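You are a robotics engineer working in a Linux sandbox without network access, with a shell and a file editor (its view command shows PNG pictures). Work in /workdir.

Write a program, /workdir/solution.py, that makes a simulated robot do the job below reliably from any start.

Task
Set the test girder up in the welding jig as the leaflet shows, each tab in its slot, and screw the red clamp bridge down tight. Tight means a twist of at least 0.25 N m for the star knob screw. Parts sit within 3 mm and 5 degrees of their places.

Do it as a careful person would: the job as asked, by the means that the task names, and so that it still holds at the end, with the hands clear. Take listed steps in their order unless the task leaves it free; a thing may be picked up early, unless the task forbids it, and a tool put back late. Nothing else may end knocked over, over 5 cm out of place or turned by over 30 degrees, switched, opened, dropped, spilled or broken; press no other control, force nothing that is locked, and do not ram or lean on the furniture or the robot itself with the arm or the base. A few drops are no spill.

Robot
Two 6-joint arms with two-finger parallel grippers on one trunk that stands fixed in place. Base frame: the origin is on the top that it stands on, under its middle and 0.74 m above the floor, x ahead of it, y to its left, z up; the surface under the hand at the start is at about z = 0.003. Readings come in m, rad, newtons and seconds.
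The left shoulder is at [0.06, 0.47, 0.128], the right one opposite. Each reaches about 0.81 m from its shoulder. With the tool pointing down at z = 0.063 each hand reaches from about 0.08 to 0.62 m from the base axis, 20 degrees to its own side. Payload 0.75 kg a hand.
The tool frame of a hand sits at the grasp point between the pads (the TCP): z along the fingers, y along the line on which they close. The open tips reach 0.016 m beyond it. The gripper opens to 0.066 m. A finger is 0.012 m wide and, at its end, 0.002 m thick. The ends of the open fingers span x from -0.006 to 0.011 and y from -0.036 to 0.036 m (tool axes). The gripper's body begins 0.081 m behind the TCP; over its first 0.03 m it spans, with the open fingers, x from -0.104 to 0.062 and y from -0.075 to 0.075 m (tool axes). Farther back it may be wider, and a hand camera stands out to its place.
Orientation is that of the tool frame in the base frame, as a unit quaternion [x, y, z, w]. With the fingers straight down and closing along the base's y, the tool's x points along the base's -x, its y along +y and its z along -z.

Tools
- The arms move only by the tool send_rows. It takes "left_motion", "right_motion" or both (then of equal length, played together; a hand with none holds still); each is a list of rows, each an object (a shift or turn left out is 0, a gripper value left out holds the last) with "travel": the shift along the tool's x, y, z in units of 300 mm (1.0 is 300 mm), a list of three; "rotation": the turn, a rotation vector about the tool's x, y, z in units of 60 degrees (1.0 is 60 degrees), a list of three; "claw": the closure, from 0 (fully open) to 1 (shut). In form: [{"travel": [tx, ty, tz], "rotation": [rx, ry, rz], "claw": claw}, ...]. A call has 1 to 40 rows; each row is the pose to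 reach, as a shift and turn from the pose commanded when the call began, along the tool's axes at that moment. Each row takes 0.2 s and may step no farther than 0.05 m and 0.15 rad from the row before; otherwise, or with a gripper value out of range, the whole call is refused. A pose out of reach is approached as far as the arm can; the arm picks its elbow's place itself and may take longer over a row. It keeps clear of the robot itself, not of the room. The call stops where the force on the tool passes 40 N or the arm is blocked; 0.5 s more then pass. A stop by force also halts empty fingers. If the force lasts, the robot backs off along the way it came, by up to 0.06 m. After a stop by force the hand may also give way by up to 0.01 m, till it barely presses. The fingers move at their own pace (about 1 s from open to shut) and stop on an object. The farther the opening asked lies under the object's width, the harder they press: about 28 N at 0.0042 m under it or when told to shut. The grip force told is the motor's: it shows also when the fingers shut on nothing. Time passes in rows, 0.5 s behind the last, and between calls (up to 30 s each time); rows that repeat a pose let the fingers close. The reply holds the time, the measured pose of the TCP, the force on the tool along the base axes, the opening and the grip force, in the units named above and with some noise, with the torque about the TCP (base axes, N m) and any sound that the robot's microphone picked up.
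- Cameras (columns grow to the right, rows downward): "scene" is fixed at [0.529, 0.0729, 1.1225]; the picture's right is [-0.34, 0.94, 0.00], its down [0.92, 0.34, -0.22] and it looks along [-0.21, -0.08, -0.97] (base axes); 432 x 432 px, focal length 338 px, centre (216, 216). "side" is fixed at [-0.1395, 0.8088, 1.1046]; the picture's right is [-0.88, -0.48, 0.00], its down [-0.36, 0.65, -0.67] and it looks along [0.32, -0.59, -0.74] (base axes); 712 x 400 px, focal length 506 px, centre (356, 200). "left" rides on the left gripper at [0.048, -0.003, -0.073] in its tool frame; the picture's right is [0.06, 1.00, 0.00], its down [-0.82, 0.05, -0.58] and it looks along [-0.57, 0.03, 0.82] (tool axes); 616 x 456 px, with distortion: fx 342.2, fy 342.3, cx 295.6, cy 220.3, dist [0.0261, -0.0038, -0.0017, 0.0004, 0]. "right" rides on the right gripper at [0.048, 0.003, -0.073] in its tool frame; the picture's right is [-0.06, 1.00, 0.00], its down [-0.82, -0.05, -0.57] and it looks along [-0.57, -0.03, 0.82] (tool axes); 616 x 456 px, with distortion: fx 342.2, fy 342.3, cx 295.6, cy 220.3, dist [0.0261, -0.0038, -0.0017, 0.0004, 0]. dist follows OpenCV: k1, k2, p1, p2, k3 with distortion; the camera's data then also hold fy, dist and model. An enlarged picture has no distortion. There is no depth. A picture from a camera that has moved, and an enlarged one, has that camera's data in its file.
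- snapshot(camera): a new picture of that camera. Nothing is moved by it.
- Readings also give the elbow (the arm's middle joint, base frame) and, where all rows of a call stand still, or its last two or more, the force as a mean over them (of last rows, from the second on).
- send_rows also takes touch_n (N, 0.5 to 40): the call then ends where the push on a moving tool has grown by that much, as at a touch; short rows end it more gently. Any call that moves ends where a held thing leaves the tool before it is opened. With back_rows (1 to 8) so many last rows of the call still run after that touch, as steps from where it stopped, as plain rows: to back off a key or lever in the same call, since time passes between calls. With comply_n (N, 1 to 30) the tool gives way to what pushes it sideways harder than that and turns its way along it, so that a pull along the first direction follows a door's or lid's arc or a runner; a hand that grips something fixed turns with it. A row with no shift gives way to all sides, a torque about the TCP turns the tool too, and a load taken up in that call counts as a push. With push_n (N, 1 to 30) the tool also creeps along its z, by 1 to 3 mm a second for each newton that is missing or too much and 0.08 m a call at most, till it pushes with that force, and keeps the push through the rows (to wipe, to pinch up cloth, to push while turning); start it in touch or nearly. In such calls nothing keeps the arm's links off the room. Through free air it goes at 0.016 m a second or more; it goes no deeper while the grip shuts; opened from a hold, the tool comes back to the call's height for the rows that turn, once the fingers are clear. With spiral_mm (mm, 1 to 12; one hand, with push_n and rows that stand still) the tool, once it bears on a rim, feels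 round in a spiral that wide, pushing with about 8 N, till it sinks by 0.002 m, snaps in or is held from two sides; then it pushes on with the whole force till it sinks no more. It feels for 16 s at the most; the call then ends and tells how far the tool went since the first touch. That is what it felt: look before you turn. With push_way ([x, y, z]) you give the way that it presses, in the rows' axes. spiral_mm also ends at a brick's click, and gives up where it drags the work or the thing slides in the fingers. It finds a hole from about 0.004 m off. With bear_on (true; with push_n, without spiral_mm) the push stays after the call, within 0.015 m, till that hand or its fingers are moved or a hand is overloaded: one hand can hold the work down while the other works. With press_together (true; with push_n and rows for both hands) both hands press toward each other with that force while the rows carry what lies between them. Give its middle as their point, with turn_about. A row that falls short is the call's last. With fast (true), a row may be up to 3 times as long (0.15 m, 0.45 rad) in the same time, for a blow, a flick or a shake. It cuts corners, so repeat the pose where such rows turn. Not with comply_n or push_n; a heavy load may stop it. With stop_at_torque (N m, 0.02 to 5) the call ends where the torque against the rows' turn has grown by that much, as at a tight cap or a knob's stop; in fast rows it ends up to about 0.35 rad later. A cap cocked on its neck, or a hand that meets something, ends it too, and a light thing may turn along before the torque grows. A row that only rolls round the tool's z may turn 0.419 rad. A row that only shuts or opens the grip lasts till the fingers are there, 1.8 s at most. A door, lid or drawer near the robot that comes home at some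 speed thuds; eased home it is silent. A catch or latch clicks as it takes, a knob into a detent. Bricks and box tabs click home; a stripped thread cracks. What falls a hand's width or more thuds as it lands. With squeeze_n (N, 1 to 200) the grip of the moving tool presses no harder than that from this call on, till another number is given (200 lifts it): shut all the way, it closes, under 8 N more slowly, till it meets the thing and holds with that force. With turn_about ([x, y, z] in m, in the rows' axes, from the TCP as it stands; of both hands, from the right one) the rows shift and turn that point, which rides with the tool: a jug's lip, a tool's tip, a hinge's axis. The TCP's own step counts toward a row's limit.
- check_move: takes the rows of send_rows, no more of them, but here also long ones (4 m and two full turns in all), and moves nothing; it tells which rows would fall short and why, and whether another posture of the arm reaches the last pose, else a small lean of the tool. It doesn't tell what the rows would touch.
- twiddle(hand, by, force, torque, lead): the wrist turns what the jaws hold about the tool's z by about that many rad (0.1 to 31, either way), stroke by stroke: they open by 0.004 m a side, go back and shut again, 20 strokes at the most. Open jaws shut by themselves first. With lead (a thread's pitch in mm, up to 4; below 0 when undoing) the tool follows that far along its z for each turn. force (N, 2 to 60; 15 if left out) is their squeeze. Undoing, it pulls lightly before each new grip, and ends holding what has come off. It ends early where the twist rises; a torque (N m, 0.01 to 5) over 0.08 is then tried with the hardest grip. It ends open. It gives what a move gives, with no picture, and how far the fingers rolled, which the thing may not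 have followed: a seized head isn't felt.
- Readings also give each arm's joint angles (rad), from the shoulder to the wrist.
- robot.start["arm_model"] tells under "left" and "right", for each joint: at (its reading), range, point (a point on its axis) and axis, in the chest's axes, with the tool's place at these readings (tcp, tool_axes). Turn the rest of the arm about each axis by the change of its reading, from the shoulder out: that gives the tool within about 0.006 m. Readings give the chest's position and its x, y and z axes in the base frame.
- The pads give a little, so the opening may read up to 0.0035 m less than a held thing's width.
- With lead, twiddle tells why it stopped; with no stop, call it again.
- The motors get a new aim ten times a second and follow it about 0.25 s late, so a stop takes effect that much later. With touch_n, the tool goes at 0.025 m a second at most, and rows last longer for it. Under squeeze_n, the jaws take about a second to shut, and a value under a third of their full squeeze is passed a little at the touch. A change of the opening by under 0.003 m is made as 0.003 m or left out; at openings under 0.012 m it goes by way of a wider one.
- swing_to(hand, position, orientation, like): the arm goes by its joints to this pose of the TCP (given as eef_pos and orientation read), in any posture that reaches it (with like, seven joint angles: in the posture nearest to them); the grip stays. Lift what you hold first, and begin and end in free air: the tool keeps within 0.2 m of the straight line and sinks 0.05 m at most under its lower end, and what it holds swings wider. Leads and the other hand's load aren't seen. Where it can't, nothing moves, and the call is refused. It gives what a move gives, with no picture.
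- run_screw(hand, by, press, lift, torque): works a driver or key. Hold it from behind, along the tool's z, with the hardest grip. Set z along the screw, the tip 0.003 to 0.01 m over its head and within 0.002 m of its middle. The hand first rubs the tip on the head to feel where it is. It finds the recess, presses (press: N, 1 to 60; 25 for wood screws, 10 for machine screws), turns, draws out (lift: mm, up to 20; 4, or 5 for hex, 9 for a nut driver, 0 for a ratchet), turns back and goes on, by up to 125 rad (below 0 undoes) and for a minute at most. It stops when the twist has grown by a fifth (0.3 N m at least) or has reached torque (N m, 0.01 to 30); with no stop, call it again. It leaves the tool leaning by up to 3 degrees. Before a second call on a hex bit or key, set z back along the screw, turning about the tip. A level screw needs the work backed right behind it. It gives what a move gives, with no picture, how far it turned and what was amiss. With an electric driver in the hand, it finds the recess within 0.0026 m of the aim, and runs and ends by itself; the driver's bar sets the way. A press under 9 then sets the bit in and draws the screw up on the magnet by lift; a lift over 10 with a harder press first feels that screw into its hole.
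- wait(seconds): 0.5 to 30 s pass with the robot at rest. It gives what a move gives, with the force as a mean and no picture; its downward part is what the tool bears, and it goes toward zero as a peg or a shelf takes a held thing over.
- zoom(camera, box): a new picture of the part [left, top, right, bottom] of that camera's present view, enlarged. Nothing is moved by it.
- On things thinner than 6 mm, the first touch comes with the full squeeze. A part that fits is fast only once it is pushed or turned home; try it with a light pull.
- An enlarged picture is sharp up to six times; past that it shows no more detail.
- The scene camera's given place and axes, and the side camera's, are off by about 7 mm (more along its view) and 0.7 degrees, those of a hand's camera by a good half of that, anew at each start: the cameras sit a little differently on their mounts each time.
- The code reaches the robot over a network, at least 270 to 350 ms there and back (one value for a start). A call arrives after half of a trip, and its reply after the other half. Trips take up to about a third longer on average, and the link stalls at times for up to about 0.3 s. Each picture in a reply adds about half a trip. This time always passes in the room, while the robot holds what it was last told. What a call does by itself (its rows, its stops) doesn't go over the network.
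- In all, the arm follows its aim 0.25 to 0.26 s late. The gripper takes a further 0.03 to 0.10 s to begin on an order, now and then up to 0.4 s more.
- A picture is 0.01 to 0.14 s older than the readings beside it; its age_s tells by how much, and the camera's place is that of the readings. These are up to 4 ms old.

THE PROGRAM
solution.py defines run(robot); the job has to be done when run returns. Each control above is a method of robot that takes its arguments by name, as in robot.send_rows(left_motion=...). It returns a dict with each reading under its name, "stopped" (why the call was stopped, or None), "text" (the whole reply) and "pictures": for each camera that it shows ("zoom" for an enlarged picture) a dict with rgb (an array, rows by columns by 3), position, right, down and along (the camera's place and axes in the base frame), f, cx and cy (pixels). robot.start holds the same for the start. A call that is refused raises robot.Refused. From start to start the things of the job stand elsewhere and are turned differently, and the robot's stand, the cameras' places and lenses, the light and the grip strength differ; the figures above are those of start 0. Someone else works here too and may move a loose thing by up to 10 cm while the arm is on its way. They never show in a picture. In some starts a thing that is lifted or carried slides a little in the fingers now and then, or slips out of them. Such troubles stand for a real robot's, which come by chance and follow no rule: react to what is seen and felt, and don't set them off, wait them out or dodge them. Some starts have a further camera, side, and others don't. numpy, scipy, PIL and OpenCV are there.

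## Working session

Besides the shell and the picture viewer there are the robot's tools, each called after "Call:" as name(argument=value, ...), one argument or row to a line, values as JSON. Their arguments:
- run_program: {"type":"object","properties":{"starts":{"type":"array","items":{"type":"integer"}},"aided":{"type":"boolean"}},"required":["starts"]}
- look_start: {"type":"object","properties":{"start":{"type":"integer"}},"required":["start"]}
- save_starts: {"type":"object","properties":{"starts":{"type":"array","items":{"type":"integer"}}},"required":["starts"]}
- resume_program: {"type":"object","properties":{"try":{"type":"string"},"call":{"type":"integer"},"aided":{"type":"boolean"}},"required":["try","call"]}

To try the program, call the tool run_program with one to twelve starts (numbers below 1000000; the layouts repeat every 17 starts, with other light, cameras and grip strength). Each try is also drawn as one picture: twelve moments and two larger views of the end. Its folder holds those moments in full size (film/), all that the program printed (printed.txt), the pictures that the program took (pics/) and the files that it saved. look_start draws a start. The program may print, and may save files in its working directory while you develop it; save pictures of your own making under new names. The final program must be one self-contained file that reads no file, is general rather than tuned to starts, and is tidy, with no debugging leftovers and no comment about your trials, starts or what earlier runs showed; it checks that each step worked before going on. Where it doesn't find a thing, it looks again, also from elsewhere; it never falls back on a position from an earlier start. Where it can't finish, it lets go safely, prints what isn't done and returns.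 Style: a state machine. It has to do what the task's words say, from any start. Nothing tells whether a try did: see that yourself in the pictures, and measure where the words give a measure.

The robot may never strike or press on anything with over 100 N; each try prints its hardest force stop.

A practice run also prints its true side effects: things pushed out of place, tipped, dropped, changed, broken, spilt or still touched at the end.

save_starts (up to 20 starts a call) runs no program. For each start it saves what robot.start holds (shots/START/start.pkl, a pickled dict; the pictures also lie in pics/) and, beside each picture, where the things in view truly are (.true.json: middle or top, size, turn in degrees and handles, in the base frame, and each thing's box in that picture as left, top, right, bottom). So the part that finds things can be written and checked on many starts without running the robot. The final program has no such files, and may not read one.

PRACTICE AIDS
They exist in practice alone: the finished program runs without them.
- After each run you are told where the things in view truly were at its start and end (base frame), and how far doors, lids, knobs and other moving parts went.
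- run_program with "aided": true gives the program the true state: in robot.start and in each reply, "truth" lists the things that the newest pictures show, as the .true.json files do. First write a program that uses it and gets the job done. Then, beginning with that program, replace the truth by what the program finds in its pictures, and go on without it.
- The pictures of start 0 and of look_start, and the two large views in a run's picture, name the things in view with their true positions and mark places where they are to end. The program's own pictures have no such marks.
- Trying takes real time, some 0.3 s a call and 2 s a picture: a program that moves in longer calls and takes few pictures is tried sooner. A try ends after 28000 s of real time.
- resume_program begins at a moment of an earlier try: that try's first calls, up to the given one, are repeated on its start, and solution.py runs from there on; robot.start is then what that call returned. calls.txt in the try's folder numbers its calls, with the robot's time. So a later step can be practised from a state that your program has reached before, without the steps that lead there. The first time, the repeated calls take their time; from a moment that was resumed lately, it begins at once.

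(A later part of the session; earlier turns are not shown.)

```bash
cd /workdir; cat src/d_vision.py
```

```text
from c_models import *  # dev

# ---------------------------------------------------------------- pictures


def tint(paint, rgb):
    """How strongly colours show a paint; only differences and thresholds have a meaning."""
    r, g, b = np.moveaxis(np.asarray(rgb, np.float32), -1, 0)
    top = np.maximum(np.maximum(r, g), b) + 20
    if paint == YELLOW:
        return (np.minimum(r, g) - b) / top
    if paint == GREEN:
        return (g - np.maximum(r, b)) / top * 1.5
    if paint == RED:
        return (r - np.maximum(g, b)) / top
    if paint == WOOD:
        return (r - b) / top
    return -0.4 * np.log(top)


def contrast(change):
    grey = change.mean(-1, keepdims=True)
    return np.sqrt(grey[..., 0] ** 2 + 3 * ((change - grey) ** 2).mean(-1))


class View:
    """One picture with its camera; `pose` is the best guess of where that camera was."""

    def __init__(self, picture):
        self.rgb = picture["rgb"].astype(np.float32)
        self.height, self.width = self.rgb.shape[:2]
        self.focal = np.array([picture["f"], picture.get("fy", picture["f"])])
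        self.centre = np.array([picture["cx"], picture["cy"]]) - 0.5
        self.dist = np.array(picture.get("dist", np.zeros(5)), float)
        self.given = pose(picture["position"], axes_from(picture["down"], picture["along"]))
        self.pose = self.given
        self.smooth = cv2.GaussianBlur(self.rgb, (0, 0), 0.6)
        self.dark = np.percentile(tint(BLACK, self.smooth[::4, ::4]), 25) + 0.3
        self.blind = []

    @property
    def eye(self):
        return self.pose[:3, 3]

    def project(self, points):
        p = apply(inv(self.pose), points)
        depth = p[..., 2]
        x, y = np.moveaxis(np.clip(p[..., :2] / np.maximum(depth, 1e-4)[..., None], -2, 2), -1, 0)
        k1, k2, p1, p2, k3 = self.dist
        r2 = x * x + y * y
        gain = 1 + r2 * (k1 + r2 * (k2 + r2 * k3))
        bent = np.stack([x * gain + 2 * p1 * x * y + p2 * (r2 + 2 * x * x),
                         y * gain + p1 * (r2 + 2 * y * y) + 2 * p2 * x * y], -1)
        return np.where(depth[..., None] > 0.01, bent * self.focal + self.centre, -1e4)

    def on_level(self, pixels, z):
        flat = (np.reshape(pixels, (-1, 1, 2)) - self.centre) / self.focal
        flat = cv2.undistortPoints(flat.astype(float), np.eye(3), self.dist)[:, 0]
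        rays = np.column_stack([flat, np.ones(len(flat))]) @ self.pose[:3, :3].T
        return self.eye + rays * ((z - self.eye[2]) / np.minimum(rays[:, 2], -1e-3))[:, None]

    def inside(self, pixels, border=3):
        return ((pixels > border) & (pixels < (self.width - 1 - border, self.height - 1 - border))).all(-1)

    def colours(self, pixels):
        grid = np.atleast_2d(pixels[..., 0]).astype(np.float32), np.atleast_2d(pixels[..., 1]).astype(np.float32)
        out = cv2.remap(self.smooth, *grid, cv2.INTER_LINEAR, borderMode=cv2.BORDER_REPLICATE)
        return out.reshape(pixels.shape[:-1] + (3,))

    def shows(self, paint, rgb):
        """Which of these colours of the picture may be the paint."""
        return tint(paint, rgb) > {PLAIN: -np.inf, YELLOW: 0.33, GREEN: 0.15, BLACK: self.dark}.get(paint, 0.245)

    def sees(self, points, others=()):
        """Which points are in the picture and not hidden."""
        seen = self.inside(self.project(points))
        for bodies, grown in ((self.blind, 1.5 * MM), (others, -0.25 * MM)):
            for body in bodies:
                seen[seen] = ~body.hides(self.eye, points[seen], grown)
        return seen


def mosaic(whole, tiles, factor):
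    """One sharp view from a picture and enlarged parts of it."""
    lens = np.array([[whole["f"], 0, whole["cx"]], [0, whole.get("fy", whole["f"]), whole["cy"]], [0, 0, 1]])
    flat = cv2.undistort(whole["rgb"], lens, np.array(whole.get("dist", np.zeros(5)), float))
    rgb = cv2.resize(flat, None, fx=factor, fy=factor, interpolation=cv2.INTER_CUBIC).astype(np.float32)
    for tile in tiles:
        scale = whole["f"] * factor / tile["f"]
        shift = np.array([whole["cx"], whole["cy"]]) * factor - 0.5 - (np.array([tile["cx"], tile["cy"]]) - 0.5) * scale
        layers = np.dstack([tile["rgb"], np.ones(tile["rgb"].shape[:2])]).astype(np.float32)
        layers = cv2.warpAffine(layers, np.column_stack([np.eye(2) * scale, shift]), rgb.shape[1::-1])
        covered = layers[..., 3] > 0.9
        patch = layers[covered][:, :3] / layers[covered][:, 3:]
        rgb[covered] = patch * np.median((rgb[covered][::7] + 1) / (patch[::7] + 1), axis=0)
    return View(dict(whole, rgb=rgb, f=lens[0, 0] * factor, fy=lens[1, 1] * factor, cx=whole["cx"] * factor,
                     cy=whole["cy"] * factor, dist=np.zeros(5)))


def edge_rows(view, bodies):
    """Edge samples that face the camera: point, tangent, inward, paint, weight, body, pitch."""
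    rows = []
    for index, body in enumerate(bodies):
        s = body.shape.outline(apply(inv(body.pose), view.eye))
        turn = body.pose[:3, :3].T
        rows.append(np.column_stack([apply(body.pose, s[:, :3]), s[:, 3:6] @ turn, s[:, 6:9] @ turn, s[:, 9:],
                                     np.full(len(s), index), np.full(len(s), body.shape.pitch * MM)]))
    return np.vstack(rows)


def drawn(view, rows):
    """Where edge samples lie in a picture, their inward normals there and their weights."""
    pixels, ahead, within = view.project(rows[:, :3] + np.stack([0 * rows[:, 3:6], rows[:, 3:6], rows[:, 6:9]]) * 1e-5)
    along = (ahead - pixels) / 1e-5
    normal = units(along)[:, ::-1] * (1, -1)
    normal *= np.where(((within - pixels) * normal).sum(1) < 0, -1, 1)[:, None]
    return pixels, normal, rows[:, 10] * np.clip(np.linalg.norm(along, axis=1) * rows[:, 12], 0.3, 6) / 6


class Edges:
    """The visible edge samples of some bodies, and the pictures' steps of colour near each of them."""

    def __init__(self, views, bodies, others):
        parts = []
        for number, view in enumerate(views):
            rows = edge_rows(view, bodies)
            rows = rows[view.sees(rows[:, :3], list(bodies) + list(others))]
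            pixels, normal, weight = drawn(view, rows)
            pull = ((view.project(rows[:, :3] + np.eye(3)[:, None] * 1e-5) - pixels) * normal).sum(2).T / 1e-5
            parts.append((rows, pixels, normal, weight, pull, np.full(len(rows), number)))
        rows, self.pixels, self.normal, self.weight, self.pull, self.source = map(np.concatenate, zip(*parts))
        self.views, self.points, self.paint, self.owner = views, rows[:, :3], rows[:, 9], rows[:, 11]

    def slopes(self, pivot):
        """How far each sample moves across its edge, in pixels, for a nudge about the pivot."""
        return np.hstack([self.pull, np.cross(self.points - pivot, self.pull)])

    def search(self, reach):
        """Find the strongest steps within `reach` pixels: their offsets and how well each suits its edge."""
        steps = np.arange(-reach - 3, reach + 3.01, 0.5 if reach < 8 else 1.0)
        stride = steps[1] - steps[0]
        line = self.pixels[:, None] + steps[:, None] * self.normal[:, None]
        along = self.normal[:, None, ::-1] * (1, -1)
        strips, inside = np.zeros((3, *line.shape[:2], 3), np.float32), np.zeros(line.shape[:2], bool)
        for number in set(self.source):
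            rows, view = self.source == number, self.views[number]
            strips[:, rows] = [view.colours(line[rows] + k * along[rows]) for k in (-1.5, 0, 1.5)]
            inside[rows] = view.inside(line[rows], 1)
        profile = strips.mean(0)
        k = round(1 / stride)
        across = contrast(np.roll(profile, -k, 1) - np.roll(profile, k, 1)) / 2
        lengthwise = contrast(strips[2] - strips[0]) / 3
        before, after = np.roll(across, 1, 1), np.roll(across, -1, 1)
        level = 1.5 + 0.03 * profile.mean(2)
        clean = np.maximum(across - 1.5 * lengthwise, 0) ** 2
        quality = clean / (clean + level ** 2) * (0.7 + 0.3 * clean / (clean + 16 * level ** 2))
        quality *= (across >= before) & (across > after) & (np.abs(steps) <= reach) & inside
        for paint in set(self.paint) - {PLAIN}:
            rows = self.paint == paint
            shade = tint(paint, profile[rows])
            rise = np.roll(shade, -2 * k, 1) - np.roll(shade, 2 * k, 1)
            quality[rows] *= np.clip(0.1 + rise / 0.15, 0.1, 1)
        best = np.argsort(-quality, axis=1)[:, :4 + reach // 5]
        fine = 0.5 * (before - after) / np.minimum(before - 2 * across + after, -1e-6)
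        self.offset = np.take_along_axis(steps + np.clip(fine, -0.5, 0.5) * stride, best, 1)
        self.quality = np.take_along_axis(quality, best, 1)

    def match(self, moved, blur):
        """For samples moved across their edges: how well each is borne out, and the offset it is drawn to."""
        fit = self.quality * np.exp(-0.5 * ((self.offset - moved[:, None]) / blur) ** 2)
        best = fit.argmax(1)[:, None]
        return np.take_along_axis(fit, best, 1)[:, 0], np.take_along_axis(self.offset, best, 1)[:, 0]

    def table(self, rows, reach, blur):
        grid = np.arange(-reach, reach + 1)
        fit = self.quality[rows, :, None] * np.exp(-0.5 * ((self.offset[rows, :, None] - grid) / blur) ** 2)
        return np.pad(fit.max(1) * self.weight[rows, None], ((0, 0), (1, 1))).astype(np.float32)


class Fit:
    """The nudge about `pivot` that lays some bodies on pictures, its covariance and its support (0 to 1)."""

    def __init__(self, pivot, cov):
        self.pivot, self.cov, self.step = pivot, cov, np.zeros(6)
        self.support = self.amount = self.strain = 0.0

    def moved(self, at):
        return nudged(at, self.step, self.pivot)

    def unmoved(self, at):
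        return inv(self.moved(np.eye(4))) @ at


def spread(shift, turn, axes=np.eye(3)):
    """A covariance of nudges from standard deviations in mm and degrees along the given axes."""
    both = np.kron(np.eye(2), axes)
    return both @ np.diag(np.r_[np.ones(3) * shift * MM, np.ones(3) * turn * DEG] ** 2) @ both.T


def repivot(cov, old, new):
    carry = np.eye(6)
    carry[:3, 3:] = np.cross(np.eye(3), new - old).T
    return carry @ cov @ carry.T


def align(views, bodies, others, pivot, cov):
    """Nudge the bodies, as one and within the covariance, until their edges lie on those of the views."""
    fit = Fit(pivot, cov)
    root = np.linalg.cholesky(cov + np.eye(6) * 1e-14)
    guess = np.zeros(6)
    for stage, blurs in enumerate([(2.5, 2, 1.5, 1.2, 1), (1.5, 1.2, 1, 1), (1, 0.8, 0.8, 0.8)]):
        edges = Edges(views, [Body(b.shape, fit.moved(b.pose)) for b in bodies], others)
        if len(edges.points) < 8:
            return Fit(pivot, cov)
        slopes = edges.slopes(pivot + fit.step[:3]) @ root
        if stage == 0:
            reach = int(np.clip(2.7 * np.percentile(np.linalg.norm(slopes, axis=1), 80), 4, 40))
            edges.search(reach)
            starts = coarse_starts(edges, slopes, reach)
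        else:
            edges.search(7 - 2 * stage)
            starts = [guess]
        _, guess, firmness, borne = max((refine(edges, slopes, guess, s, blurs) for s in starts), key=lambda t: t[0])
        fit.step = root @ guess
    fit.cov = root @ np.linalg.inv(firmness) @ root.T
    fit.amount = float(edges.weight @ borne)
    fit.support = fit.amount / edges.weight.sum()
    fit.strain = norm(guess)
    return fit


def coarse_starts(edges, slopes, reach):
    """The most promising nudges, in units of their standard deviations, out of many random ones."""
    rng = np.random.default_rng(0)
    rows = rng.permutation(len(slopes))[:350]
    slopes = slopes[rows].astype(np.float32)
    pool = np.vstack([np.zeros(6), rng.normal(size=(300 if reach < 7 else 2500, 6))])
    scale = len(edges.weight) / len(rows)
    for blur, width, keep in ((max(1.5, reach / 7), 0.3, 25), (max(1.3, reach / 14), 0.12, 12), (1.3, 0, 6)):
        table = edges.table(rows, reach, blur)
        cells = np.clip(np.rint(pool.astype(np.float32) @ slopes.T).astype(int) + reach + 1, 0, 2 * reach + 2)
        score = scale * table[np.arange(len(rows)), cells].sum(1) - 0.5 * (pool ** 2).sum(1)
        kept = []
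        for i in np.argsort(-score)[:200]:
            if len(kept) < keep and (np.abs(cells[kept] - cells[i]).mean(1) > 0.7 * blur).all():
                kept.append(i)
        pool = pool[kept]
        if width:
            pool = np.vstack([pool, np.repeat(pool, 40, 0) + rng.normal(size=(40 * len(pool), 6)) * width])
    return list(pool)


def refine(edges, slopes, base, guess, blurs):
    for blur in blurs:
        borne, target = edges.match(slopes @ (guess - base), blur)
        weight = edges.weight * borne / 0.7 ** 2
        firmness = np.eye(6) + slopes.T @ (slopes * weight[:, None])
        guess = np.linalg.solve(firmness, slopes.T @ (weight * (target + slopes @ base)))
    borne, _ = edges.match(slopes @ (guess - base), 1.2)
    return edges.weight @ borne - 0.5 * guess @ guess, guess, firmness, borne


# ---------------------------------------------------------------- finding things anywhere in a picture

def overall(borne, weight, paint):
    """The mean support of edge samples, which is high only where both plain and painted ones are borne out."""
    groups = np.column_stack([paint == PLAIN, paint != PLAIN]) * weight[:, None]
    sums = groups.sum(0) + 1e-9
    return np.exp(np.log(borne @ (groups / sums) + 0.01) @ (sums / sums.sum()))


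class Chart:
    """For each paint and each of 16 directions, a coarse map of how well the picture shows such an edge."""

    RIM = 160

    def __init__(self, view, shrink):
        self.shrink = min(1.0, shrink)
        small = cv2.resize(view.rgb, None, fx=self.shrink, fy=self.shrink, interpolation=cv2.INTER_AREA)
        self.rgb = cv2.GaussianBlur(small, (0, 0), 0.6)

    def cells(self, pixels):
        return np.rint((pixels + 0.5) * self.shrink - 0.5).astype(int)

    def layers(self, paint):
        if paint == PLAIN:
            down, right = np.gradient(self.rgb, axis=(0, 1))
            strongest = (down ** 2 + right ** 2).argmax(2)[..., None]
            down, right = (np.take_along_axis(part, strongest, 2)[..., 0] for part in (down, right))
            level = 2.5 + 0.04 * self.rgb.mean(2)
        else:
            down, right = np.gradient(tint(paint, self.rgb))
            level = 0.04
        size = np.hypot(down, right) + 1e-9
        strength = size ** 2 / (size ** 2 + level ** 2) * 255
        out = []
        for way in np.arange(16) * math.pi / 8:
            facing = (right * math.cos(way) + down * math.sin(way)) / size
            layer = (strength * (facing if paint == PLAIN else np.maximum(facing, 0)) ** 8).astype(np.uint8)
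            out.append(np.pad(cv2.GaussianBlur(layer, (0, 0), 0.7), self.RIM))
        return out


def hunt(view, shape, spot, rests, centre, radius, others, paint=None, levels=(0.0,), most=12):
    """The likeliest poses of a shape that lies within the radius of a place, the best first."""
    step = float(np.clip(shape.radius / 38, 2 * MM, 4.5 * MM))
    distance = norm(view.eye - centre)
    chart = Chart(view, distance / view.focal[0] / step)
    paints = sorted(set(shape.samples[:, 15]) | {PLAIN} | {flank[4] for flank in shape.flanks})
    maps = np.array([chart.layers(p) for p in paints])
    strides = np.array(maps.strides)
    allowed = cv2.dilate(view.shows(shape.paint if paint is None else paint, chart.rgb).astype(np.uint8), np.ones((3, 3)))
    pixels = (np.argwhere(allowed)[:, ::-1] + 0.5) / chart.shrink - 0.5
    found = []
    for (rest, period), level in itertools.product(rests if len(pixels) else (), levels):
        places = view.on_level(pixels, level + apply(rest, spot)[2])
        places = places[(np.linalg.norm((places - centre)[:, :2], axis=1) < radius) & (np.abs(places[:, 0] - 0.33) < 0.45)]
        places = places[view.sees(places, others)]
        side = distance * min(1 / 9, 3 * step / np.ptp(shape.hull @ rest[2, :3]))
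        patches = np.unique(np.floor(places[:, :2] / side), axis=0, return_inverse=True)[1].ravel()
        for patch in range(patches.max() + 1 if len(places) else 0):
            group = places[patches == patch]
            middle = group.mean(0)
            cells = (chart.cells(view.project(group)) + chart.RIM) @ strides[:1:-1]
            for yaw in np.arange(0, max(period, 1e-3), min(20 * DEG, 2.2 * step / shape.radius)):
                body = Body(shape, yawed((middle[0], middle[1], level), yaw) @ rest)
                rows = edge_rows(view, [body])
                rows = rows[::len(rows) // 90 + 1]
                rows = rows[~body.hides(view.eye, rows[:, :3])]
                where, normal, weight = drawn(view, rows)
                reach = np.rint((where - view.project(middle)) * chart.shrink).clip(1 - chart.RIM, chart.RIM - 1)
                way = np.rint(np.arctan2(normal[:, 1], normal[:, 0]) * 8 / math.pi) % 16
                offsets = np.column_stack([np.searchsorted(paints, rows[:, 9]), way, reach[:, ::-1]]) @ strides
                score = overall(maps.ravel()[cells[:, None] + offsets.astype(int)], weight, rows[:, 9]) / 255
                for _ in range(2):
                    best = score.argmax()
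                    found.append((score[best], shifted(body.pose, group[best] - middle)))
                    score[np.linalg.norm(group - group[best], axis=1) < 25 * MM] = 0
    kept = []
    for score, guess in sorted(found, key=lambda entry: -entry[0]):
        if len(kept) == most or score < 0.05:
            break
        place = apply(guess, spot)
        near = [k for k in kept if norm((apply(k, spot) - place)[:2]) < max(20 * MM, shape.radius / 5)]
        if len(near) < 3 and all(np.abs(k[:3, :3] - guess[:3, :3]).max() > 0.3 for k in near):
            kept.append(guess)
    return kept


def explained(view, bodies):
    """A mask of the pixels on the edges of known bodies."""
    mask = np.zeros((view.height, view.width), np.uint8)
    edges = Edges([view], [body for body in bodies if len(body.shape.samples)], [])
    for pixel, normal, weight in zip(edges.pixels, edges.normal, np.linalg.norm(edges.pull, axis=1)):
        along = normal[::-1] * (1, -1) * weight * 2 * MM
        cv2.line(mask, np.rint(pixel - along).astype(int), np.rint(pixel + along).astype(int), 1, 4)
    return mask > 0


def credit(view, body, others, taken):
    """How well a view bears a body out, from 0 to 1, by its colour and by edges that are not taken by others."""
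    edges = Edges([view], [body], others)
    if len(edges.points) < 8:
        return 0.0
    edges.search(3)
    borne = edges.match(np.zeros(len(edges.points)), 1.2)[0]
    weight = edges.weight * np.where(taken[tuple(np.rint(edges.pixels).astype(int).T[::-1])], 0.1, 1)
    whole = drawn(view, edge_rows(view, [body]))[2].sum()
    merit = overall(borne, weight, edges.paint) * min(1.0, weight.sum() / (0.45 * whole))
    filling = apply(body.pose, body.shape.filling)
    colours = view.colours(view.project(filling[view.sees(filling, others)]))
    if body.shape.paint != PLAIN:
        merit *= min(1.0, view.shows(body.shape.paint, colours).mean() / 0.6) if colours.size else 0
    return merit


def ring_pairs(view, jig=None):
    """The jig's coloured rings in its own frame and their pixels, by their pattern; a rough pose narrows the search."""
    model = np.array(DISC_HOLES + INSERTS + [STUD_HOLE]) @ (1, 1j) * MM
    pixels, green = [], []
    for paint in (YELLOW, GREEN):
        outlines, _ = cv2.findContours(view.shows(paint, view.smooth).astype(np.uint8), cv2.RETR_EXTERNAL,
                                       cv2.CHAIN_APPROX_NONE)
        for outline in outlines:
            outline = outline[:, 0].astype(float)
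            size = np.ptp(view.on_level(outline, JIG_TOP)[:, :2], axis=0)
            if size.min() > 11 * MM and size.max() < 36 * MM:
                pixels.append((outline.min(0) + outline.max(0)) / 2)
                green.append(paint == GREEN)
    if len(pixels) < 5:
        return None
    pixels = np.array(pixels)
    seen = view.on_level(pixels, JIG_TOP)[:, :2] @ (1, 1j)
    unlike = np.array(green) != (np.arange(9) == 8)[:, None]
    best = (0, None)
    for a, b in itertools.combinations(range(9), 2):
        turn = (seen[None] - seen[:, None]) / (model[b] - model[a])
        fair = (np.abs(np.abs(turn) - 1) < (0.06 if jig is None else 0.25)) & ~unlike[a][:, None] & ~unlike[b]
        if jig is not None:
            fair &= np.abs(np.angle(turn / (jig[0, 0] + 1j * jig[1, 0]))) < 40 * DEG
        for i, j in np.argwhere(fair):
            miss = np.abs((seen[i] + turn[i, j] * (model - model[a]))[:, None] - seen) + unlike
            score = np.exp(-(miss.min(1) / ((5 if jig is None else 12) * MM)) ** 2)
            if score.sum() > best[0]:
                best = (score.sum(), score > 0.1, miss.argmin(1))
    if best[0] < 5:
        return None
    _, good, match = best
    return np.column_stack([model.real, model.imag, np.zeros(9)])[good], pixels[match[good]]


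def fit_points(view, points, pixels, pivot, cov):
    """The nudge, within the covariance, that lays points on their pixels."""
    fit = Fit(pivot, cov)

    def miss(step):
        return (view.project(apply(nudged(np.eye(4), step, pivot), points)) - pixels).ravel() / 1.5

    for _ in range(8):
        error = miss(fit.step)
        slopes = np.column_stack([(miss(fit.step + 1e-6 * axis) - error) / 1e-6 for axis in np.eye(6)])
        fit.cov = np.linalg.inv(np.linalg.inv(cov) + slopes.T @ slopes)
        fit.step = fit.cov @ slopes.T @ (slopes @ fit.step - error)
    return fit
```

```bash
cd /workdir; cat src/e_arm.py
```

```text
from d_vision import *  # dev

# ---------------------------------------------------------------- one arm

OPEN = 66 * MM
PINCH = np.array([4, 0, 12]) * MM
WAIST_INWARD, WAIST_OUTWARD = 1.345, 1.13
# Standard deviations of what is unknown: joint offsets, sag, the base's shift and tilt, the camera's mount.
FAULTS = np.r_[np.array([3, 3, 3, 3, 3, 6, 0.2, 0.2, 0.4, 0.4]) * DEG, np.array([20, 20, 4]) * MM, 0.6 * DEG,
               0.6 * DEG, np.full(3, 3 * MM), np.full(3, 0.4 * DEG)]
# How far the command leads a joint that comes to rest going down, and going up.
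FRICTION = np.array([(-2, -34, -8, -4, -6, -4), (2, 7, 8, 4, 6, 4)]) * 1e-3


class Arm:
    """Moves one arm, and learns where its camera and fingers truly are for given joint readings."""

    def __init__(self, robot, hand):
        self.robot, self.hand = robot, hand
        self.chain = Chain(robot.start["arm_model"][hand], np.array(robot.start["chest position"]))
        self.side = np.sign(self.chain.shoulder[1])
        self.foot = Body(ARM_BASE, pose(self.chain.shoulder * (1, 1, 0)))
        self.limits = self.chain.range.copy()
        self.limits[0] = sorted((-self.side * WAIST_INWARD, self.side * WAIST_OUTWARD))
        self.limits[4, 0] = 0.12
        self.limits[2, 0] = self.chain.crook + 0.15
        self.sightings, self.load, self.hold = [], None, None
        self.read(robot.start)
        self.command, self.lead, self.heading, self.unsure = self.q, FRICTION.copy(), np.ones(6, int), 10.0
        self.lens = View(robot.start["pictures"][hand])
        self.mount = inv(read_pose(robot.start, hand)) @ self.lens.given
        self.eye, self.eye_cov = self.mount, spread(3, 0.3)
        self.believe(np.zeros(len(FAULTS)), np.diag(FAULTS ** 2))
        outward = rot(Z * self.side * 62 * DEG)
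        self.rest = self.chain.inverse(pose(self.foot.place + outward @ (0.3, 0, 0.25), outward @ rot(Y * math.pi)))

    def read(self, reply):
        self.q = self.chain.inverse(read_pose(reply, self.hand), self.chain.joints(reply[self.hand + "_joint angles"]))
        if self.q is None:
            self.q = self.chain.joints(reply[self.hand + "_joint angles"])
        self.width = reply[self.hand + "_gripper_width"]
        if self.load:
            self.load.pose = self.tool() @ self.hold

    # -- the learnt model

    def believe(self, faults, cov):
        self.faults, self.cov = faults, cov
        self.base = nudged(np.eye(4), np.r_[faults[10:15], 0], self.chain.shoulder)
        self.bracket = nudged(self.mount, faults[15:])

    def weights(self, q):
        """The rough torque of gravity on the four middle joints."""
        upper, fore = self.chain.upper * math.sin(q[1] + self.chain.crook), self.chain.fore * math.sin(q[1] + q[2])
        c, s, roll, pitch = math.cos(q[1] + q[2]), math.sin(q[1] + q[2]), q[3], q[4]
        hand = 0.81 * (c * math.cos(roll) * math.sin(pitch) + s * math.cos(pitch))
        return np.array([20 * upper + 12.5 * fore + hand, 12.5 * fore + hand,
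                         -0.81 * s * math.sin(roll) * math.sin(pitch),
                         0.81 * (c * math.sin(pitch) + s * math.cos(roll) * math.cos(pitch))])

    def offsets(self, q):
        return self.faults[:6] + np.r_[0, self.faults[6:10] * self.weights(q), 0]

    def camera(self, q):
        return self.base @ self.chain.forward(q + self.offsets(q)) @ self.bracket

    def tool(self, q=None):
        return self.camera(self.q if q is None else q) @ inv(self.eye)

    def slopes(self, q):
        """How the camera's pose changes with each of the faults."""
        flange, points, axes = self.chain.frames(q + self.offsets(q))
        flange, points, axes = self.base @ flange, apply(self.base, points), axes @ self.base[:3, :3].T
        eye = apply(flange, self.bracket[:3, 3])
        joints = np.vstack([np.cross(axes, eye - points).T, axes.T])
        tilts = np.vstack([np.cross([X, Y], eye - self.chain.shoulder).T, np.eye(3)[:, :2]])
        return np.hstack([joints, joints[:, 1:5] * self.weights(q), np.eye(6)[:, :3], tilts,
                          np.kron(np.eye(2), flange[:3, :3])])

    def doubt(self, q):
        """The covariance of the camera's pose."""
        slopes = self.slopes(q)
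        return slopes @ self.cov @ slopes.T + (spread(1.5, 0.4) if self.load else spread(0.6, 0.15))

    def trim(self, view):
        """Make the model agree, hereabouts, with a view whose pose has been found from a fixture."""
        self.base = view.pose @ inv(self.camera(view.q)) @ self.base

    def untrim(self):
        self.believe(self.faults, self.cov)

    def learn(self, view, cov):
        """Take in a view whose pose has been found from a fixture."""
        self.untrim()
        self.sightings.append((view.q, view.pose, np.linalg.inv(cov + spread(0.25, 0.06))))
        for _ in range(3 if len(self.sightings) < 6 else 1):
            firmness, pull = np.diag(FAULTS ** -2), -self.faults / FAULTS ** 2
            for q, seen, weight in self.sightings:
                slopes, miss = self.slopes(q), gap(self.camera(q), seen)
                weight = weight / max(1.0, miss @ weight @ miss / 40) if len(self.sightings) > 5 else weight
                firmness = firmness + slopes.T @ weight @ slopes
                pull = pull + slopes.T @ weight @ miss
            cov = np.linalg.inv(firmness)
            self.believe(self.faults + cov @ pull, cov)

    def learn_fingers(self, view):
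        """Find from their outline where the fingers lie before the camera."""
        view.blind = []
        tool = view.pose @ inv(self.eye)
        turn = np.kron(np.eye(2), tool[:3, :3])
        fit = align([view], self.fingers(tool, self.width), [], view.eye, turn @ self.eye_cov @ turn.T)
        if fit.support > 0.4:
            self.eye = inv(fit.moved(tool)) @ view.pose
            self.eye_cov = turn.T @ fit.cov @ turn + spread(0.2, 0.03)
        return fit.support > 0.4

    def solve(self, tool, margin=0.06, exact=True):
        """The joint readings that bring the true tool to a pose, or None."""
        q = self.chain.inverse(inv(self.base) @ tool @ self.eye @ inv(self.bracket))
        if q is None:
            return None
        q = q - (self.offsets(q - self.faults[:6]) if exact else self.faults[:6])
        q[5] = wrap(q[5])
        return q if self.margin(q) >= margin else None

    def margin(self, q):
        return float(min((q - self.limits[:, 0]).min(), (self.limits[:, 1] - q).min()))

    def joints_for(self, tool):
        q = self.solve(tool, 0.0)
        if q is None:
            raise Trouble(f"a pose is out of the {self.hand} arm's reach")
        return q

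    # -- its bodies

    @staticmethod
    def fingers(tool, width):
        return [Body(shape, tool @ pose(Y * side * width / 2)) for side, shape in FINGERS.items()]

    def links(self, q):
        """The tool's pose, and the palm, the forearm and the upper arm."""
        flange, points, axes = self.chain.frames(q + self.offsets(q))
        tool = self.base @ flange @ self.bracket @ inv(self.eye)
        limbs = [Body(shape, self.base @ pose(points[i], axes_from(axes[1], points[i + 1] - points[i])))
                 for shape, i in ((FOREARM, 2), (UPPER_ARM, 1))]
        return tool, [Body(PALM, tool)] + limbs

    def bodies(self, q=None, width=None):
        tool, links = self.links(self.q if q is None else q)
        return self.fingers(tool, self.width if width is None else width) + links

    # -- its camera

    def look(self, target=None, size=0.1):
        """A view of the hand's camera; with a target, enlarged to about that size round it."""
        self.lens.pose = self.camera(self.q)
        frame = np.array([self.lens.width, self.lens.height])
        share = 1 if target is None else max(0.2, size * self.lens.focal[1] / norm(target - self.lens.eye) / frame[1])
        if share > 0.85:
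            picture = self.robot.snapshot(camera=self.hand)["pictures"][self.hand]
        else:
            corner = np.clip(self.lens.project(target) - frame * share / 2, 0, frame * (1 - share))
            box = [int(v) for v in np.r_[corner, corner + frame * share]]
            picture = self.robot.zoom(camera=self.hand, box=box)["pictures"]["zoom"]
        view = View(picture)
        q = self.chain.inverse(view.given @ inv(self.mount), self.q)
        view.q = self.q if q is None else q
        view.pose, view.cov = self.camera(view.q), self.doubt(view.q)
        view.blind = self.fingers(view.pose @ inv(self.eye), self.width)
        return view

    # -- its moves

    def send(self, commands, claw=None, **options):
        """Play rows that lead through commanded joint angles; returns why they were cut short, if they were."""
        reply = None
        for first in range(0, len(commands), 40):
            back = inv(self.chain.forward(self.command))
            steps = [back @ self.chain.forward(q) for q in commands[first:first + 40]]
            rows = [{"travel": (step[:3, 3] / 0.3).tolist(), "rotation": (rotvec(step[:3, :3]) / (60 * DEG)).tolist(),
                     **({} if claw is None else {"claw": claw})} for step in steps]
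            reply = self.robot.send_rows(**{self.hand + "_motion": rows}, **options)
            self.command = commands[first + len(rows) - 1]
            self.read(reply)
            cut = reply["stopped"] or ("out of reach" in reply["text"] and "out of reach")
            if cut or "push_n" in options:
                self.rebase()
                return cut or None
        return None

    def rebase(self):
        """Take up the command again after the robot has set it to the measured pose."""
        self.command = self.q
        self.unsure += 3

    def follow(self, waypoints, stride=0.04, free=True):
        """Go through joint waypoints, with each command ahead of its joint by that joint's friction."""
        before, commands = self.heading.copy(), [self.command]
        here, turned, last = self.q, self.q, np.zeros(6)
        for q in waypoints:
            heading = np.where(np.abs(q - here) > 7e-4, q > here, self.heading).astype(int)
            turned = np.where(heading != self.heading, here, turned)
            self.heading = heading
            if last.any() and unit(last) @ unit(q - here) < 0.8:
                commands.append(commands[-1])
            for share in (0.15, 1):
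                commands += self.between(commands[-1], here + (q - here) * share + self.lead[heading, range(6)], stride)
            self.unsure += 5 * norm(q - here)
            here, last = q, q - here
        cut = self.send(commands[1:] + commands[-1:])
        if cut:
            raise Trouble(f"the {self.hand} arm stopped: {cut}")
        if free:
            self.learn_friction(before, (self.q - turned) * (2 * self.heading - 1) > 1e-3)

    def learn_friction(self, before, moved):
        ahead, behind = (self.heading, range(6)), (1 - self.heading, range(6))
        self.unsure /= self.unsure + 1
        surprise = self.command - self.q - self.lead[ahead]
        surprise *= np.maximum(self.unsure, 1 - 5e-3 / np.maximum(np.abs(surprise), 1e-6)) * np.where(moved, 1, 0.7)
        self.lead[ahead] += surprise
        self.lead[behind] += surprise * np.where(self.heading == before, 1, 0.5)
        band = np.clip(self.lead[1] - self.lead[0], 0.3 * np.ptp(FRICTION, axis=0), 2 * np.ptp(FRICTION, axis=0))
        self.lead[behind] = self.lead[ahead] + band * (1 - 2 * self.heading)

    def between(self, a, b, stride):
        count = 1
        while True:
            steps = [a + (b - a) * k / count for k in range(count + 1)]
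            poses = [self.chain.forward(q) for q in steps]
            worst = max(max(norm(g[:3]) / stride, norm(g[3:]) / 0.13) for g in map(gap, poses, poses[1:]))
            if worst <= 1:
                return steps[1:]
            count = max(count + 1, int(count * worst))

    def line(self, *tools):
        """Joint waypoints along straight lines from where the tool is through the given poses."""
        out, here = [], self.tool()
        for tool in tools:
            step = gap(here, tool)
            count = int(max(norm(step[:3]) / 0.03, norm(step[3:]) / 0.15)) + 1
            out += [self.joints_for(blend(here, tool, k / count)) for k in range(1, count + 1)]
            here = tool
        if np.abs(np.diff([self.q] + out, axis=0)).max() > 1.2:
            raise Trouble(f"the {self.hand} wrist would have to turn over")
        return out

    def miss(self, tool, way, points):
        """How far points that ride with the tool are from where that pose would have them: across a way, and along."""
        miss = apply(self.tool(), points) - apply(tool, points)
        return np.linalg.norm(np.cross(miss, way), axis=1).max(), float((miss @ way).mean())

    def reach(self, tool, within, stride=0.012):
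        """Go straight to a pose, and on toward it while the tool stays short."""
        for _ in range(3):
            self.follow(self.line(tool), stride)
            if norm(self.tool()[:3, 3] - tool[:3, 3]) < within:
                break

    def poise(self, tool, way, points, within, back=6 * MM):
        """Come to a pose exactly, with every joint last moving as it will on the way ahead."""
        q = self.joints_for(tool)
        behind = shifted(tool, -way * back)
        lean = self.joints_for(behind) - q
        lean = np.sign(lean + 1e-4) * np.maximum(np.abs(lean), 3e-3)
        for _ in range(3):
            self.follow(self.line(behind)[:-1] + [q + lean, q], 0.008)
            across, along = self.miss(tool, way, points)
            if across < within and abs(along) < 2.5 * MM:
                break

    def spread_fingers(self, width):
        self.send([self.command], claw=float(np.clip(1 - width / OPEN, 0, 1)))

    def take(self, part, hold):
        """Note that the fingers hold a part, whose pose in the tool's frame is `hold`; or none."""
        self.load, self.hold = part, hold
        self.unsure += 10

    def press(self, force, **options):
        """Push what is held straight down."""
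        return self.send([self.command] * 3, push_n=force, push_way=(-self.tool()[2, :3]).tolist(), **options)

    def slide_cov(self, scale):
        """The covariance, about the held part's spot, of its sliding and turning between the pads."""
        tool = self.tool()
        cov = spread(np.array([3, 0.6, 3]) * scale, np.array([1.5, 5, 1.5]) * scale, tool[:3, :3])
        return self.load.spinless(repivot(cov, apply(tool, PINCH), self.load.spot))
```

```bash
cd /workdir; cat src/f_world.py
```

```text
from e_arm import *  # dev

# ---------------------------------------------------------------- what is known of the table

NEEDED = {DISC: 6, STUD: 1, BOTTOM_FLANGE: 1, WEB: 1, STIFFENER: 4, END_PLATE: 2, TOP_FLANGE: 1, BRIDGE: 1, SCREW: 2}
TABLE, TABLE_RADIUS = np.array([0.3, 0.0, 0.0]), 0.85
SURE = 0.4
SCREW_STANDS = 103


class Part(Body):
    """A part with the covariance of its pose; `seat` is its place in the jig once it sits there."""

    def __init__(self, kind, at, cov):
        super().__init__(kind.shape, at, kind.name)
        self.kind, self.cov, self.seat, self.failures = kind, cov, None, []

    @property
    def spot(self):
        return apply(self.pose, self.kind.spot)

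    def twin_near(self, at):
        """The pose, of those in which the part looks as it does, that is nearest to the given one."""
        if self.kind.round:
            return pose(self.place, turn_between(at[:3, 2], self.pose[:3, 2]) @ at[:3, :3])
        return max((self.pose @ twin for twin in self.kind.twins), key=lambda t: np.vdot(t[:3, :3], at[:3, :3]))

    def spinless(self, cov):
        """A covariance without the turn that leaves a round part as it is."""
        keep = np.eye(6)
        keep[3:, 3:] -= np.outer(self.pose[:3, 2], self.pose[:3, 2]) * self.kind.round
        return keep @ cov @ keep

    def loose(self, shift, turn):
        return self.spinless(spread(shift, turn))

    def wobble(self):
        """The covariance, about the spot, of the play that the part has in its seat."""
        lean = 1.0 if self.kind in (WEB, STIFFENER, END_PLATE) else 0.02
        return repivot(spread((0.6, 0.6, 0.02), (lean, 0.02, 0.4), self.pose[:3, :3]), self.place, self.spot)


class Gate:
    """A shift from a seat at which a part is lined up to within `play`; a seated part may `guide` it."""

    def __init__(self, shift, play, guide=None):
        self.shift, self.play, self.guide = np.array(shift, float) * MM, play * MM, guide


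class Seat:
    """A place for a part on a body, or on the table, with the gates on the way in."""

    def __init__(self, kind, on, local, gates=(), cost=0.0):
        self.kind, self.on, self.local, self.gates, self.cost = kind, on, local, gates, cost

    @property
    def pose(self):
        return self.local if self.on is None else self.on.pose @ self.local


OVER_HOLE, OVER_SLOT = Gate((0, 0, 25), 0.8), Gate((0, 0, 10), 0.5, BOTTOM_FLANGE)


def leaflet_steps(jig):
    """The seats of each step of the leaflet."""
    return [[Seat(DISC, jig, at(*hole), [OVER_HOLE]) for hole in DISC_HOLES],
            [Seat(STUD, jig, at(*STUD_HOLE), [OVER_HOLE])],
            [Seat(BOTTOM_FLANGE, jig, at(), [Gate((0, 0, 20), 1.2)])],
            [Seat(WEB, jig, at(z=6, turn=ALONG), [OVER_SLOT])],
            [Seat(STIFFENER, jig, at(x, y, 6), [Gate((x / 3, 0, 14), 2.5), OVER_SLOT]) for x, y, *_ in STIFFENER_SLOTS],
            [Seat(END_PLATE, jig, at(x, y, 6), [Gate((0, y / 18, 24), 2.5), OVER_SLOT]) for x, y, *_ in END_SLOTS],
            [Seat(TOP_FLANGE, jig, at(z=66), [Gate((0, 0, 10), 0.6, WEB)])],
            [Seat(BRIDGE, jig, at(), [Gate((0, 0, 11), 0.7, TOP_FLANGE)])],
            [Seat(SCREW, jig, at(x, y, 96), [Gate((0, 0, 91), 0.8, BRIDGE), Gate((0, 0, 5), 0.8)]) for x, y in INSERTS]]


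def slid_to(level, at):
    """A level pose, shifted and turned in its plane to come nearest to another one."""
    return nudged(level, gap(level, at) * (1, 1, 0, 0, 0, 1))


def along_ray(eye, point, size):
    ray = np.r_[unit(point - eye) * size * MM, 0, 0, 0]
    return np.outer(ray, ray)


def levelled(at, eye, middle, height):
    """A fixture's pose slid along the line of sight through its middle to the height, and set level."""
    point = apply(at, middle)
    point = eye + (point - eye) * (height + middle[2] - eye[2]) / (point[2] - eye[2])
    return yawed(point, math.atan2(at[1, 0], at[0, 0])) @ pose(-middle)


class World:
    """The fixtures and the parts. The jig fixes the frame: it is taken to stand level where it was first seen."""

    def __init__(self, feet):
        self.stand = [Body(POLE, np.eye(4))] + feet
        self.jig = self.rack = self.block = self.leaflet = None
        self.parts, self.steps = [], []

    @property
    def fixtures(self):
        return [body for body in (self.jig, self.rack, self.block) if body]

    def bodies(self, *without):
        known = self.fixtures + [self.leaflet] * bool(self.leaflet) + self.stand + self.parts
        return [body for body in known if body not in without]

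    def missing(self, kind):
        return NEEDED[kind] - sum(part.kind is kind for part in self.parts)

    def find_jig(self, view):
        pairs = ring_pairs(view)
        if pairs:
            model, seen = (p[:, :2] @ (1, 1j) for p in (pairs[0], view.on_level(pairs[1], JIG_TOP)))
            turn = np.angle(np.vdot(model - model.mean(), seen - seen.mean()))
            place = seen.mean() - np.exp(1j * turn) * model.mean()
            self.jig = Body(JIG, yawed((place.real, place.imag, JIG_TOP), turn), "jig")
            self.steps = leaflet_steps(self.jig)

    def anchor(self, view, cov, fixture):
        """Correct a view's pose, whose covariance is given, by a fixture and what sits in it; None if it can't."""
        bodies = [fixture] + [part for part in self.parts if part.seat and fixture is self.jig]
        fit = align([view], bodies, self.bodies(*bodies), fixture.middle, repivot(cov, view.eye, fixture.middle))
        if fit.amount < 12 or fit.support < 0.3:
            return None
        view.pose = fit.unmoved(view.pose)
        return repivot(fit.cov, fit.pivot, view.eye)

    def track(self, view, part, cov):
        """Fit a part to a view within a covariance; returns whether the view bears it out."""
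        fit = align([view], [part], self.bodies(part), part.spot, cov)
        if fit.amount < 5 or fit.support < 0.4:
            return False
        part.pose = fit.moved(part.pose)
        part.cov = fit.cov + part.loose(0.15, 0.3) + along_ray(view.eye, part.spot, 8 * norm(part.spot - view.eye))
        return True

    def follow_guide(self, views, kind):
        """Measure how the seated part of a kind lies within its play."""
        for part in self.seated(kind):
            fit = align(views, [part], self.bodies(part), part.spot, part.wobble())
            if fit.amount > 10 and fit.support > 0.3:
                part.pose = fit.moved(part.pose)

    def find_fixtures(self, view):
        self.block = self.block or self.find_fixture(view, BLOCK, "block", (-110, -40, 26), WOOD, 0.25)
        self.leaflet = self.leaflet or self.find_fixture(view, LEAFLET, "leaflet", (9, -90, 16), BLACK, 0.3, 1.0)
        if not self.rack:
            self.rack = self.find_fixture(view, RACK, "rack", (50, 100, 4.5), WOOD, 0.15)
            self.parts += [Part(kind, self.rack.pose @ place, None) for kind, place in RACK_PLACES if self.rack]

    def find_missing(self, view, centre=TABLE, radius=TABLE_RADIUS):
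        for kind in (BRIDGE, STUD, DISC, SCREW, BOTTOM_FLANGE, TOP_FLANGE, WEB, END_PLATE, STIFFENER):
            if self.missing(kind) and (self.rack or kind.shape.paint != PLAIN):
                self.parts += self.find(view, kind, centre, radius)

    def find_fixture(self, view, shape, name, spot, paint, least, swing=math.pi):
        spot, others = np.array(spot) * MM, self.bodies()
        rests, best = [(yawed((0, 0, 0), -swing) @ pose(-spot * (1, 1, 0)), 2 * swing)], (least, None)
        for guess in hunt(view, shape, spot, rests, TABLE, TABLE_RADIUS, others, paint, most=6):
            body = Body(shape, guess)
            cov = spread((4, 4, 1), (0.5, 0.5, 2)) + along_ray(view.eye, body.middle, 6)
            fit = align([view], [body], others, body.middle, cov)
            body = Body(shape, levelled(fit.moved(guess), view.eye, spot, 0), name)
            if fit.support > best[0] and fit.amount > 25 and room([body], self.fixtures, 0) > -5 * MM:
                best = (fit.support, body)
        return best[1]

    def sockets(self, kind):
        """The poses of a part that stands in a hole."""
        jig = [self.jig.pose @ at(*hole) for hole in JIG_HOLES]
        block = [[self.block.pose @ at(*hole) for hole in holes] if self.block else []
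                 for holes in (BLOCK_HOLES, SCREW_HOLES)]
        if kind not in (DISC, STUD, SCREW):
            return [self.rack.pose @ place for owner, place in RACK_PLACES if owner is kind and self.rack]
        if kind is SCREW:
            return [hole @ at(z=SCREW_STANDS - hole[2, 3] / MM) for hole in block[1]] + [
                hole @ at(z=SCREW_STANDS - 30) for hole in jig]
        return jig + block[0]

    def berths(self, part, toward, least=20 * MM):
        """Free places where a part can wait on its way toward a point, the cheapest first."""
        kind, seats = part.kind, []
        if kind in (DISC, STUD):
            seats += [Seat(kind, self.jig, at(*hole), [OVER_HOLE]) for hole in JIG_HOLES]
            seats += [Seat(kind, self.block, at(*hole), [OVER_HOLE]) for hole in BLOCK_HOLES if self.block]
        elif kind is SCREW and self.block:
            seats += [Seat(kind, self.block, at(x, y, SCREW_STANDS), [Gate((0, 0, 44), 0.8)]) for x, y, _ in SCREW_HOLES]
        elif kind is BRIDGE and self.block:
            seats += [Seat(kind, self.block, at(x, y, z, ALONG), cost=1.5) for x, z in ((-5, 46), (-170, 26))
                      for y in (-60, -90)]
        elif self.rack:
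            places = [place for owner, place in RACK_PLACES if owner is kind]
            places += [at(159, y, 10, ALONG) for y in (-76, 0, 76) if kind is STIFFENER]
            seats += [Seat(kind, self.rack, place, [Gate((0, 0, 20), 0.6)]) for place in places]
        others = [other for other in self.parts if other is not part]
        seats = [seat for seat in seats if all(Body(kind.shape, seat.pose).distance(o, 5 * MM) > 4 * MM for o in others)]
        rng, obstacles, spots = np.random.default_rng(len(part.failures)), self.bodies(part), []
        rests = [rest for rest, _ in kind.rests if kind is BRIDGE or len(kind.rests) == 1 or abs(rest[2, 2]) < 0.9][:2]
        for _ in range(600):
            place = (rng.uniform(0.1, 0.5), rng.uniform(-0.42, 0.42) * rng.choice((0.3, 1)), 0)
            spot = yawed(place, rng.uniform(0, 2 * math.pi)) @ rests[rng.integers(3) // 2 % len(rests)]
            if len(spots) < 60 and room([Body(kind.shape, shifted(spot, Z * 20 * MM))], obstacles, 19 * MM) > 18 * MM \
                    and all(Body(kind.shape, spot).distance(o, 19 * MM) > 18 * MM for o in obstacles):
                spots.append(Seat(kind, None, spot, cost=1.5))
        for seat in seats + spots:
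            seat.cost += norm(seat.pose[:3, 3] - toward) + norm(seat.pose[:3, 3] - part.place)
        return sorted((seat for seat in seats + spots if norm(seat.pose[:3, 3] - part.place) >= least),
                      key=lambda seat: seat.cost)

    def open_seats(self):
        """The empty seats of the leaflet's first step that is not done."""
        taken = [part.seat for part in self.parts]
        return next(filter(None, ([seat for seat in step if seat not in taken] for step in self.steps)), [])

    def seated(self, kind):
        return [part for part in self.parts if part.seat and part.kind is kind]

    def guided(self, seat, guide):
        """A seat's pose, moved as far as the seated part of the guiding kind is off its own seat."""
        for part in self.seated(guide):
            return slid_to(seat.pose, part.pose @ inv(part.seat.pose) @ seat.pose)
        return seat.pose

    def claim(self, part):
        """Count a part as seated if it sits in an open seat."""
        for seat in self.open_seats():
            if seat.kind is part.kind and not part.seat:
                at = part.twin_near(seat.pose)
                step = gap(seat.pose, at)
                if norm(step[:2]) < 2.4 * MM and abs(step[2]) < 2 * MM and norm(step[3:]) < 4 * DEG:
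                    part.seat, part.pose = seat, slid_to(seat.pose, at)
        return bool(part.seat)

    def settle(self, part, eye):
        """Slide a part along the line of sight until it lies on whatever is under it."""
        ray = (eye - part.spot) / (eye[2] - part.spot[2])
        part.pose = shifted(part.pose, -ray * part.bottom)
        for _ in range(40):
            if room([part], self.fixtures, 0) > -3.5 * MM:
                break
            part.pose = shifted(part.pose, ray * 2 * MM)

    def find(self, view, kind, centre=TABLE, radius=TABLE_RADIUS, most=None):
        """Parts of a kind that a view shows near a place and that are not known yet, the surest first."""
        others, most = self.bodies(), most or self.missing(kind)
        near = view.eye[2] < 0.6
        guesses = [(guess, False) for guess in hunt(
            view, kind.shape, kind.spot, kind.rests, centre, radius, others,
            levels=(0, 0.028) if near else (0,), most=9 + 3 * most)]
        taken = explained(view, others)
        for socket in self.sockets(kind):
            colours = view.colours(view.project(apply(socket, kind.shape.filling)))
            if norm((socket[:3, 3] - centre)[:2]) < radius and view.shows(kind.shape.paint, colours).mean() > 0.35:
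                guesses.append((socket, True))
        scored = []
        for guess, standing in guesses:
            part = Part(kind, guess, None)
            cov = part.loose(2, 4 if kind is SCREW else 1) if standing else part.loose(3, (5, 5, 7))
            cov += along_ray(view.eye, part.spot, 0 if standing else 10)
            fit = align([view], [part], others, part.spot, cov)
            part.pose, part.cov = fit.moved(guess), cov
            usual = standing or guess[2, 2] * kind.rests[0][0][2, 2] > 0.9
            scored.append((credit(view, part, others, taken) * (1 + 0.1 * usual - 0.02 * fit.strain), part, standing))
        found = []
        for merit, part, standing in sorted(scored, key=lambda entry: -entry[0]):
            sight = unit(part.spot - view.eye)
            rivals = [p for p in found + self.parts if norm(np.cross(sight, p.spot - view.eye)) < 16 * MM]
            if merit > SURE and not rivals and len(found) < most and all(part.distance(p, 0) > -4 * MM for p in found):
                if not standing and not near:
                    self.settle(part, view.eye)
                part.merit = merit  # dev
                found.append(part)
        return found

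    def review(self, view, part):
        """Find a part again in a near view, and correct its neighbours; a part that is not there is forgotten."""
        for other in self.parts:
            if other is not part and not other.seat and other.distance(part, 0.08) < 0.08:
                self.track(view, other, other.loose(2, 3))
        self.parts.remove(part)
        if part.shape.paint == PLAIN and self.track(view, part, part.loose(2.5, 3)):
            self.parts.append(part)
            return True
        for radius in (0.03, 0.15):
            for found in self.find(view, part.kind, part.spot, radius, 1):
                part.pose, part.cov = found.pose, found.cov
                self.parts.append(part)
                return self.track(view, part, part.cov) or True
        return False
```

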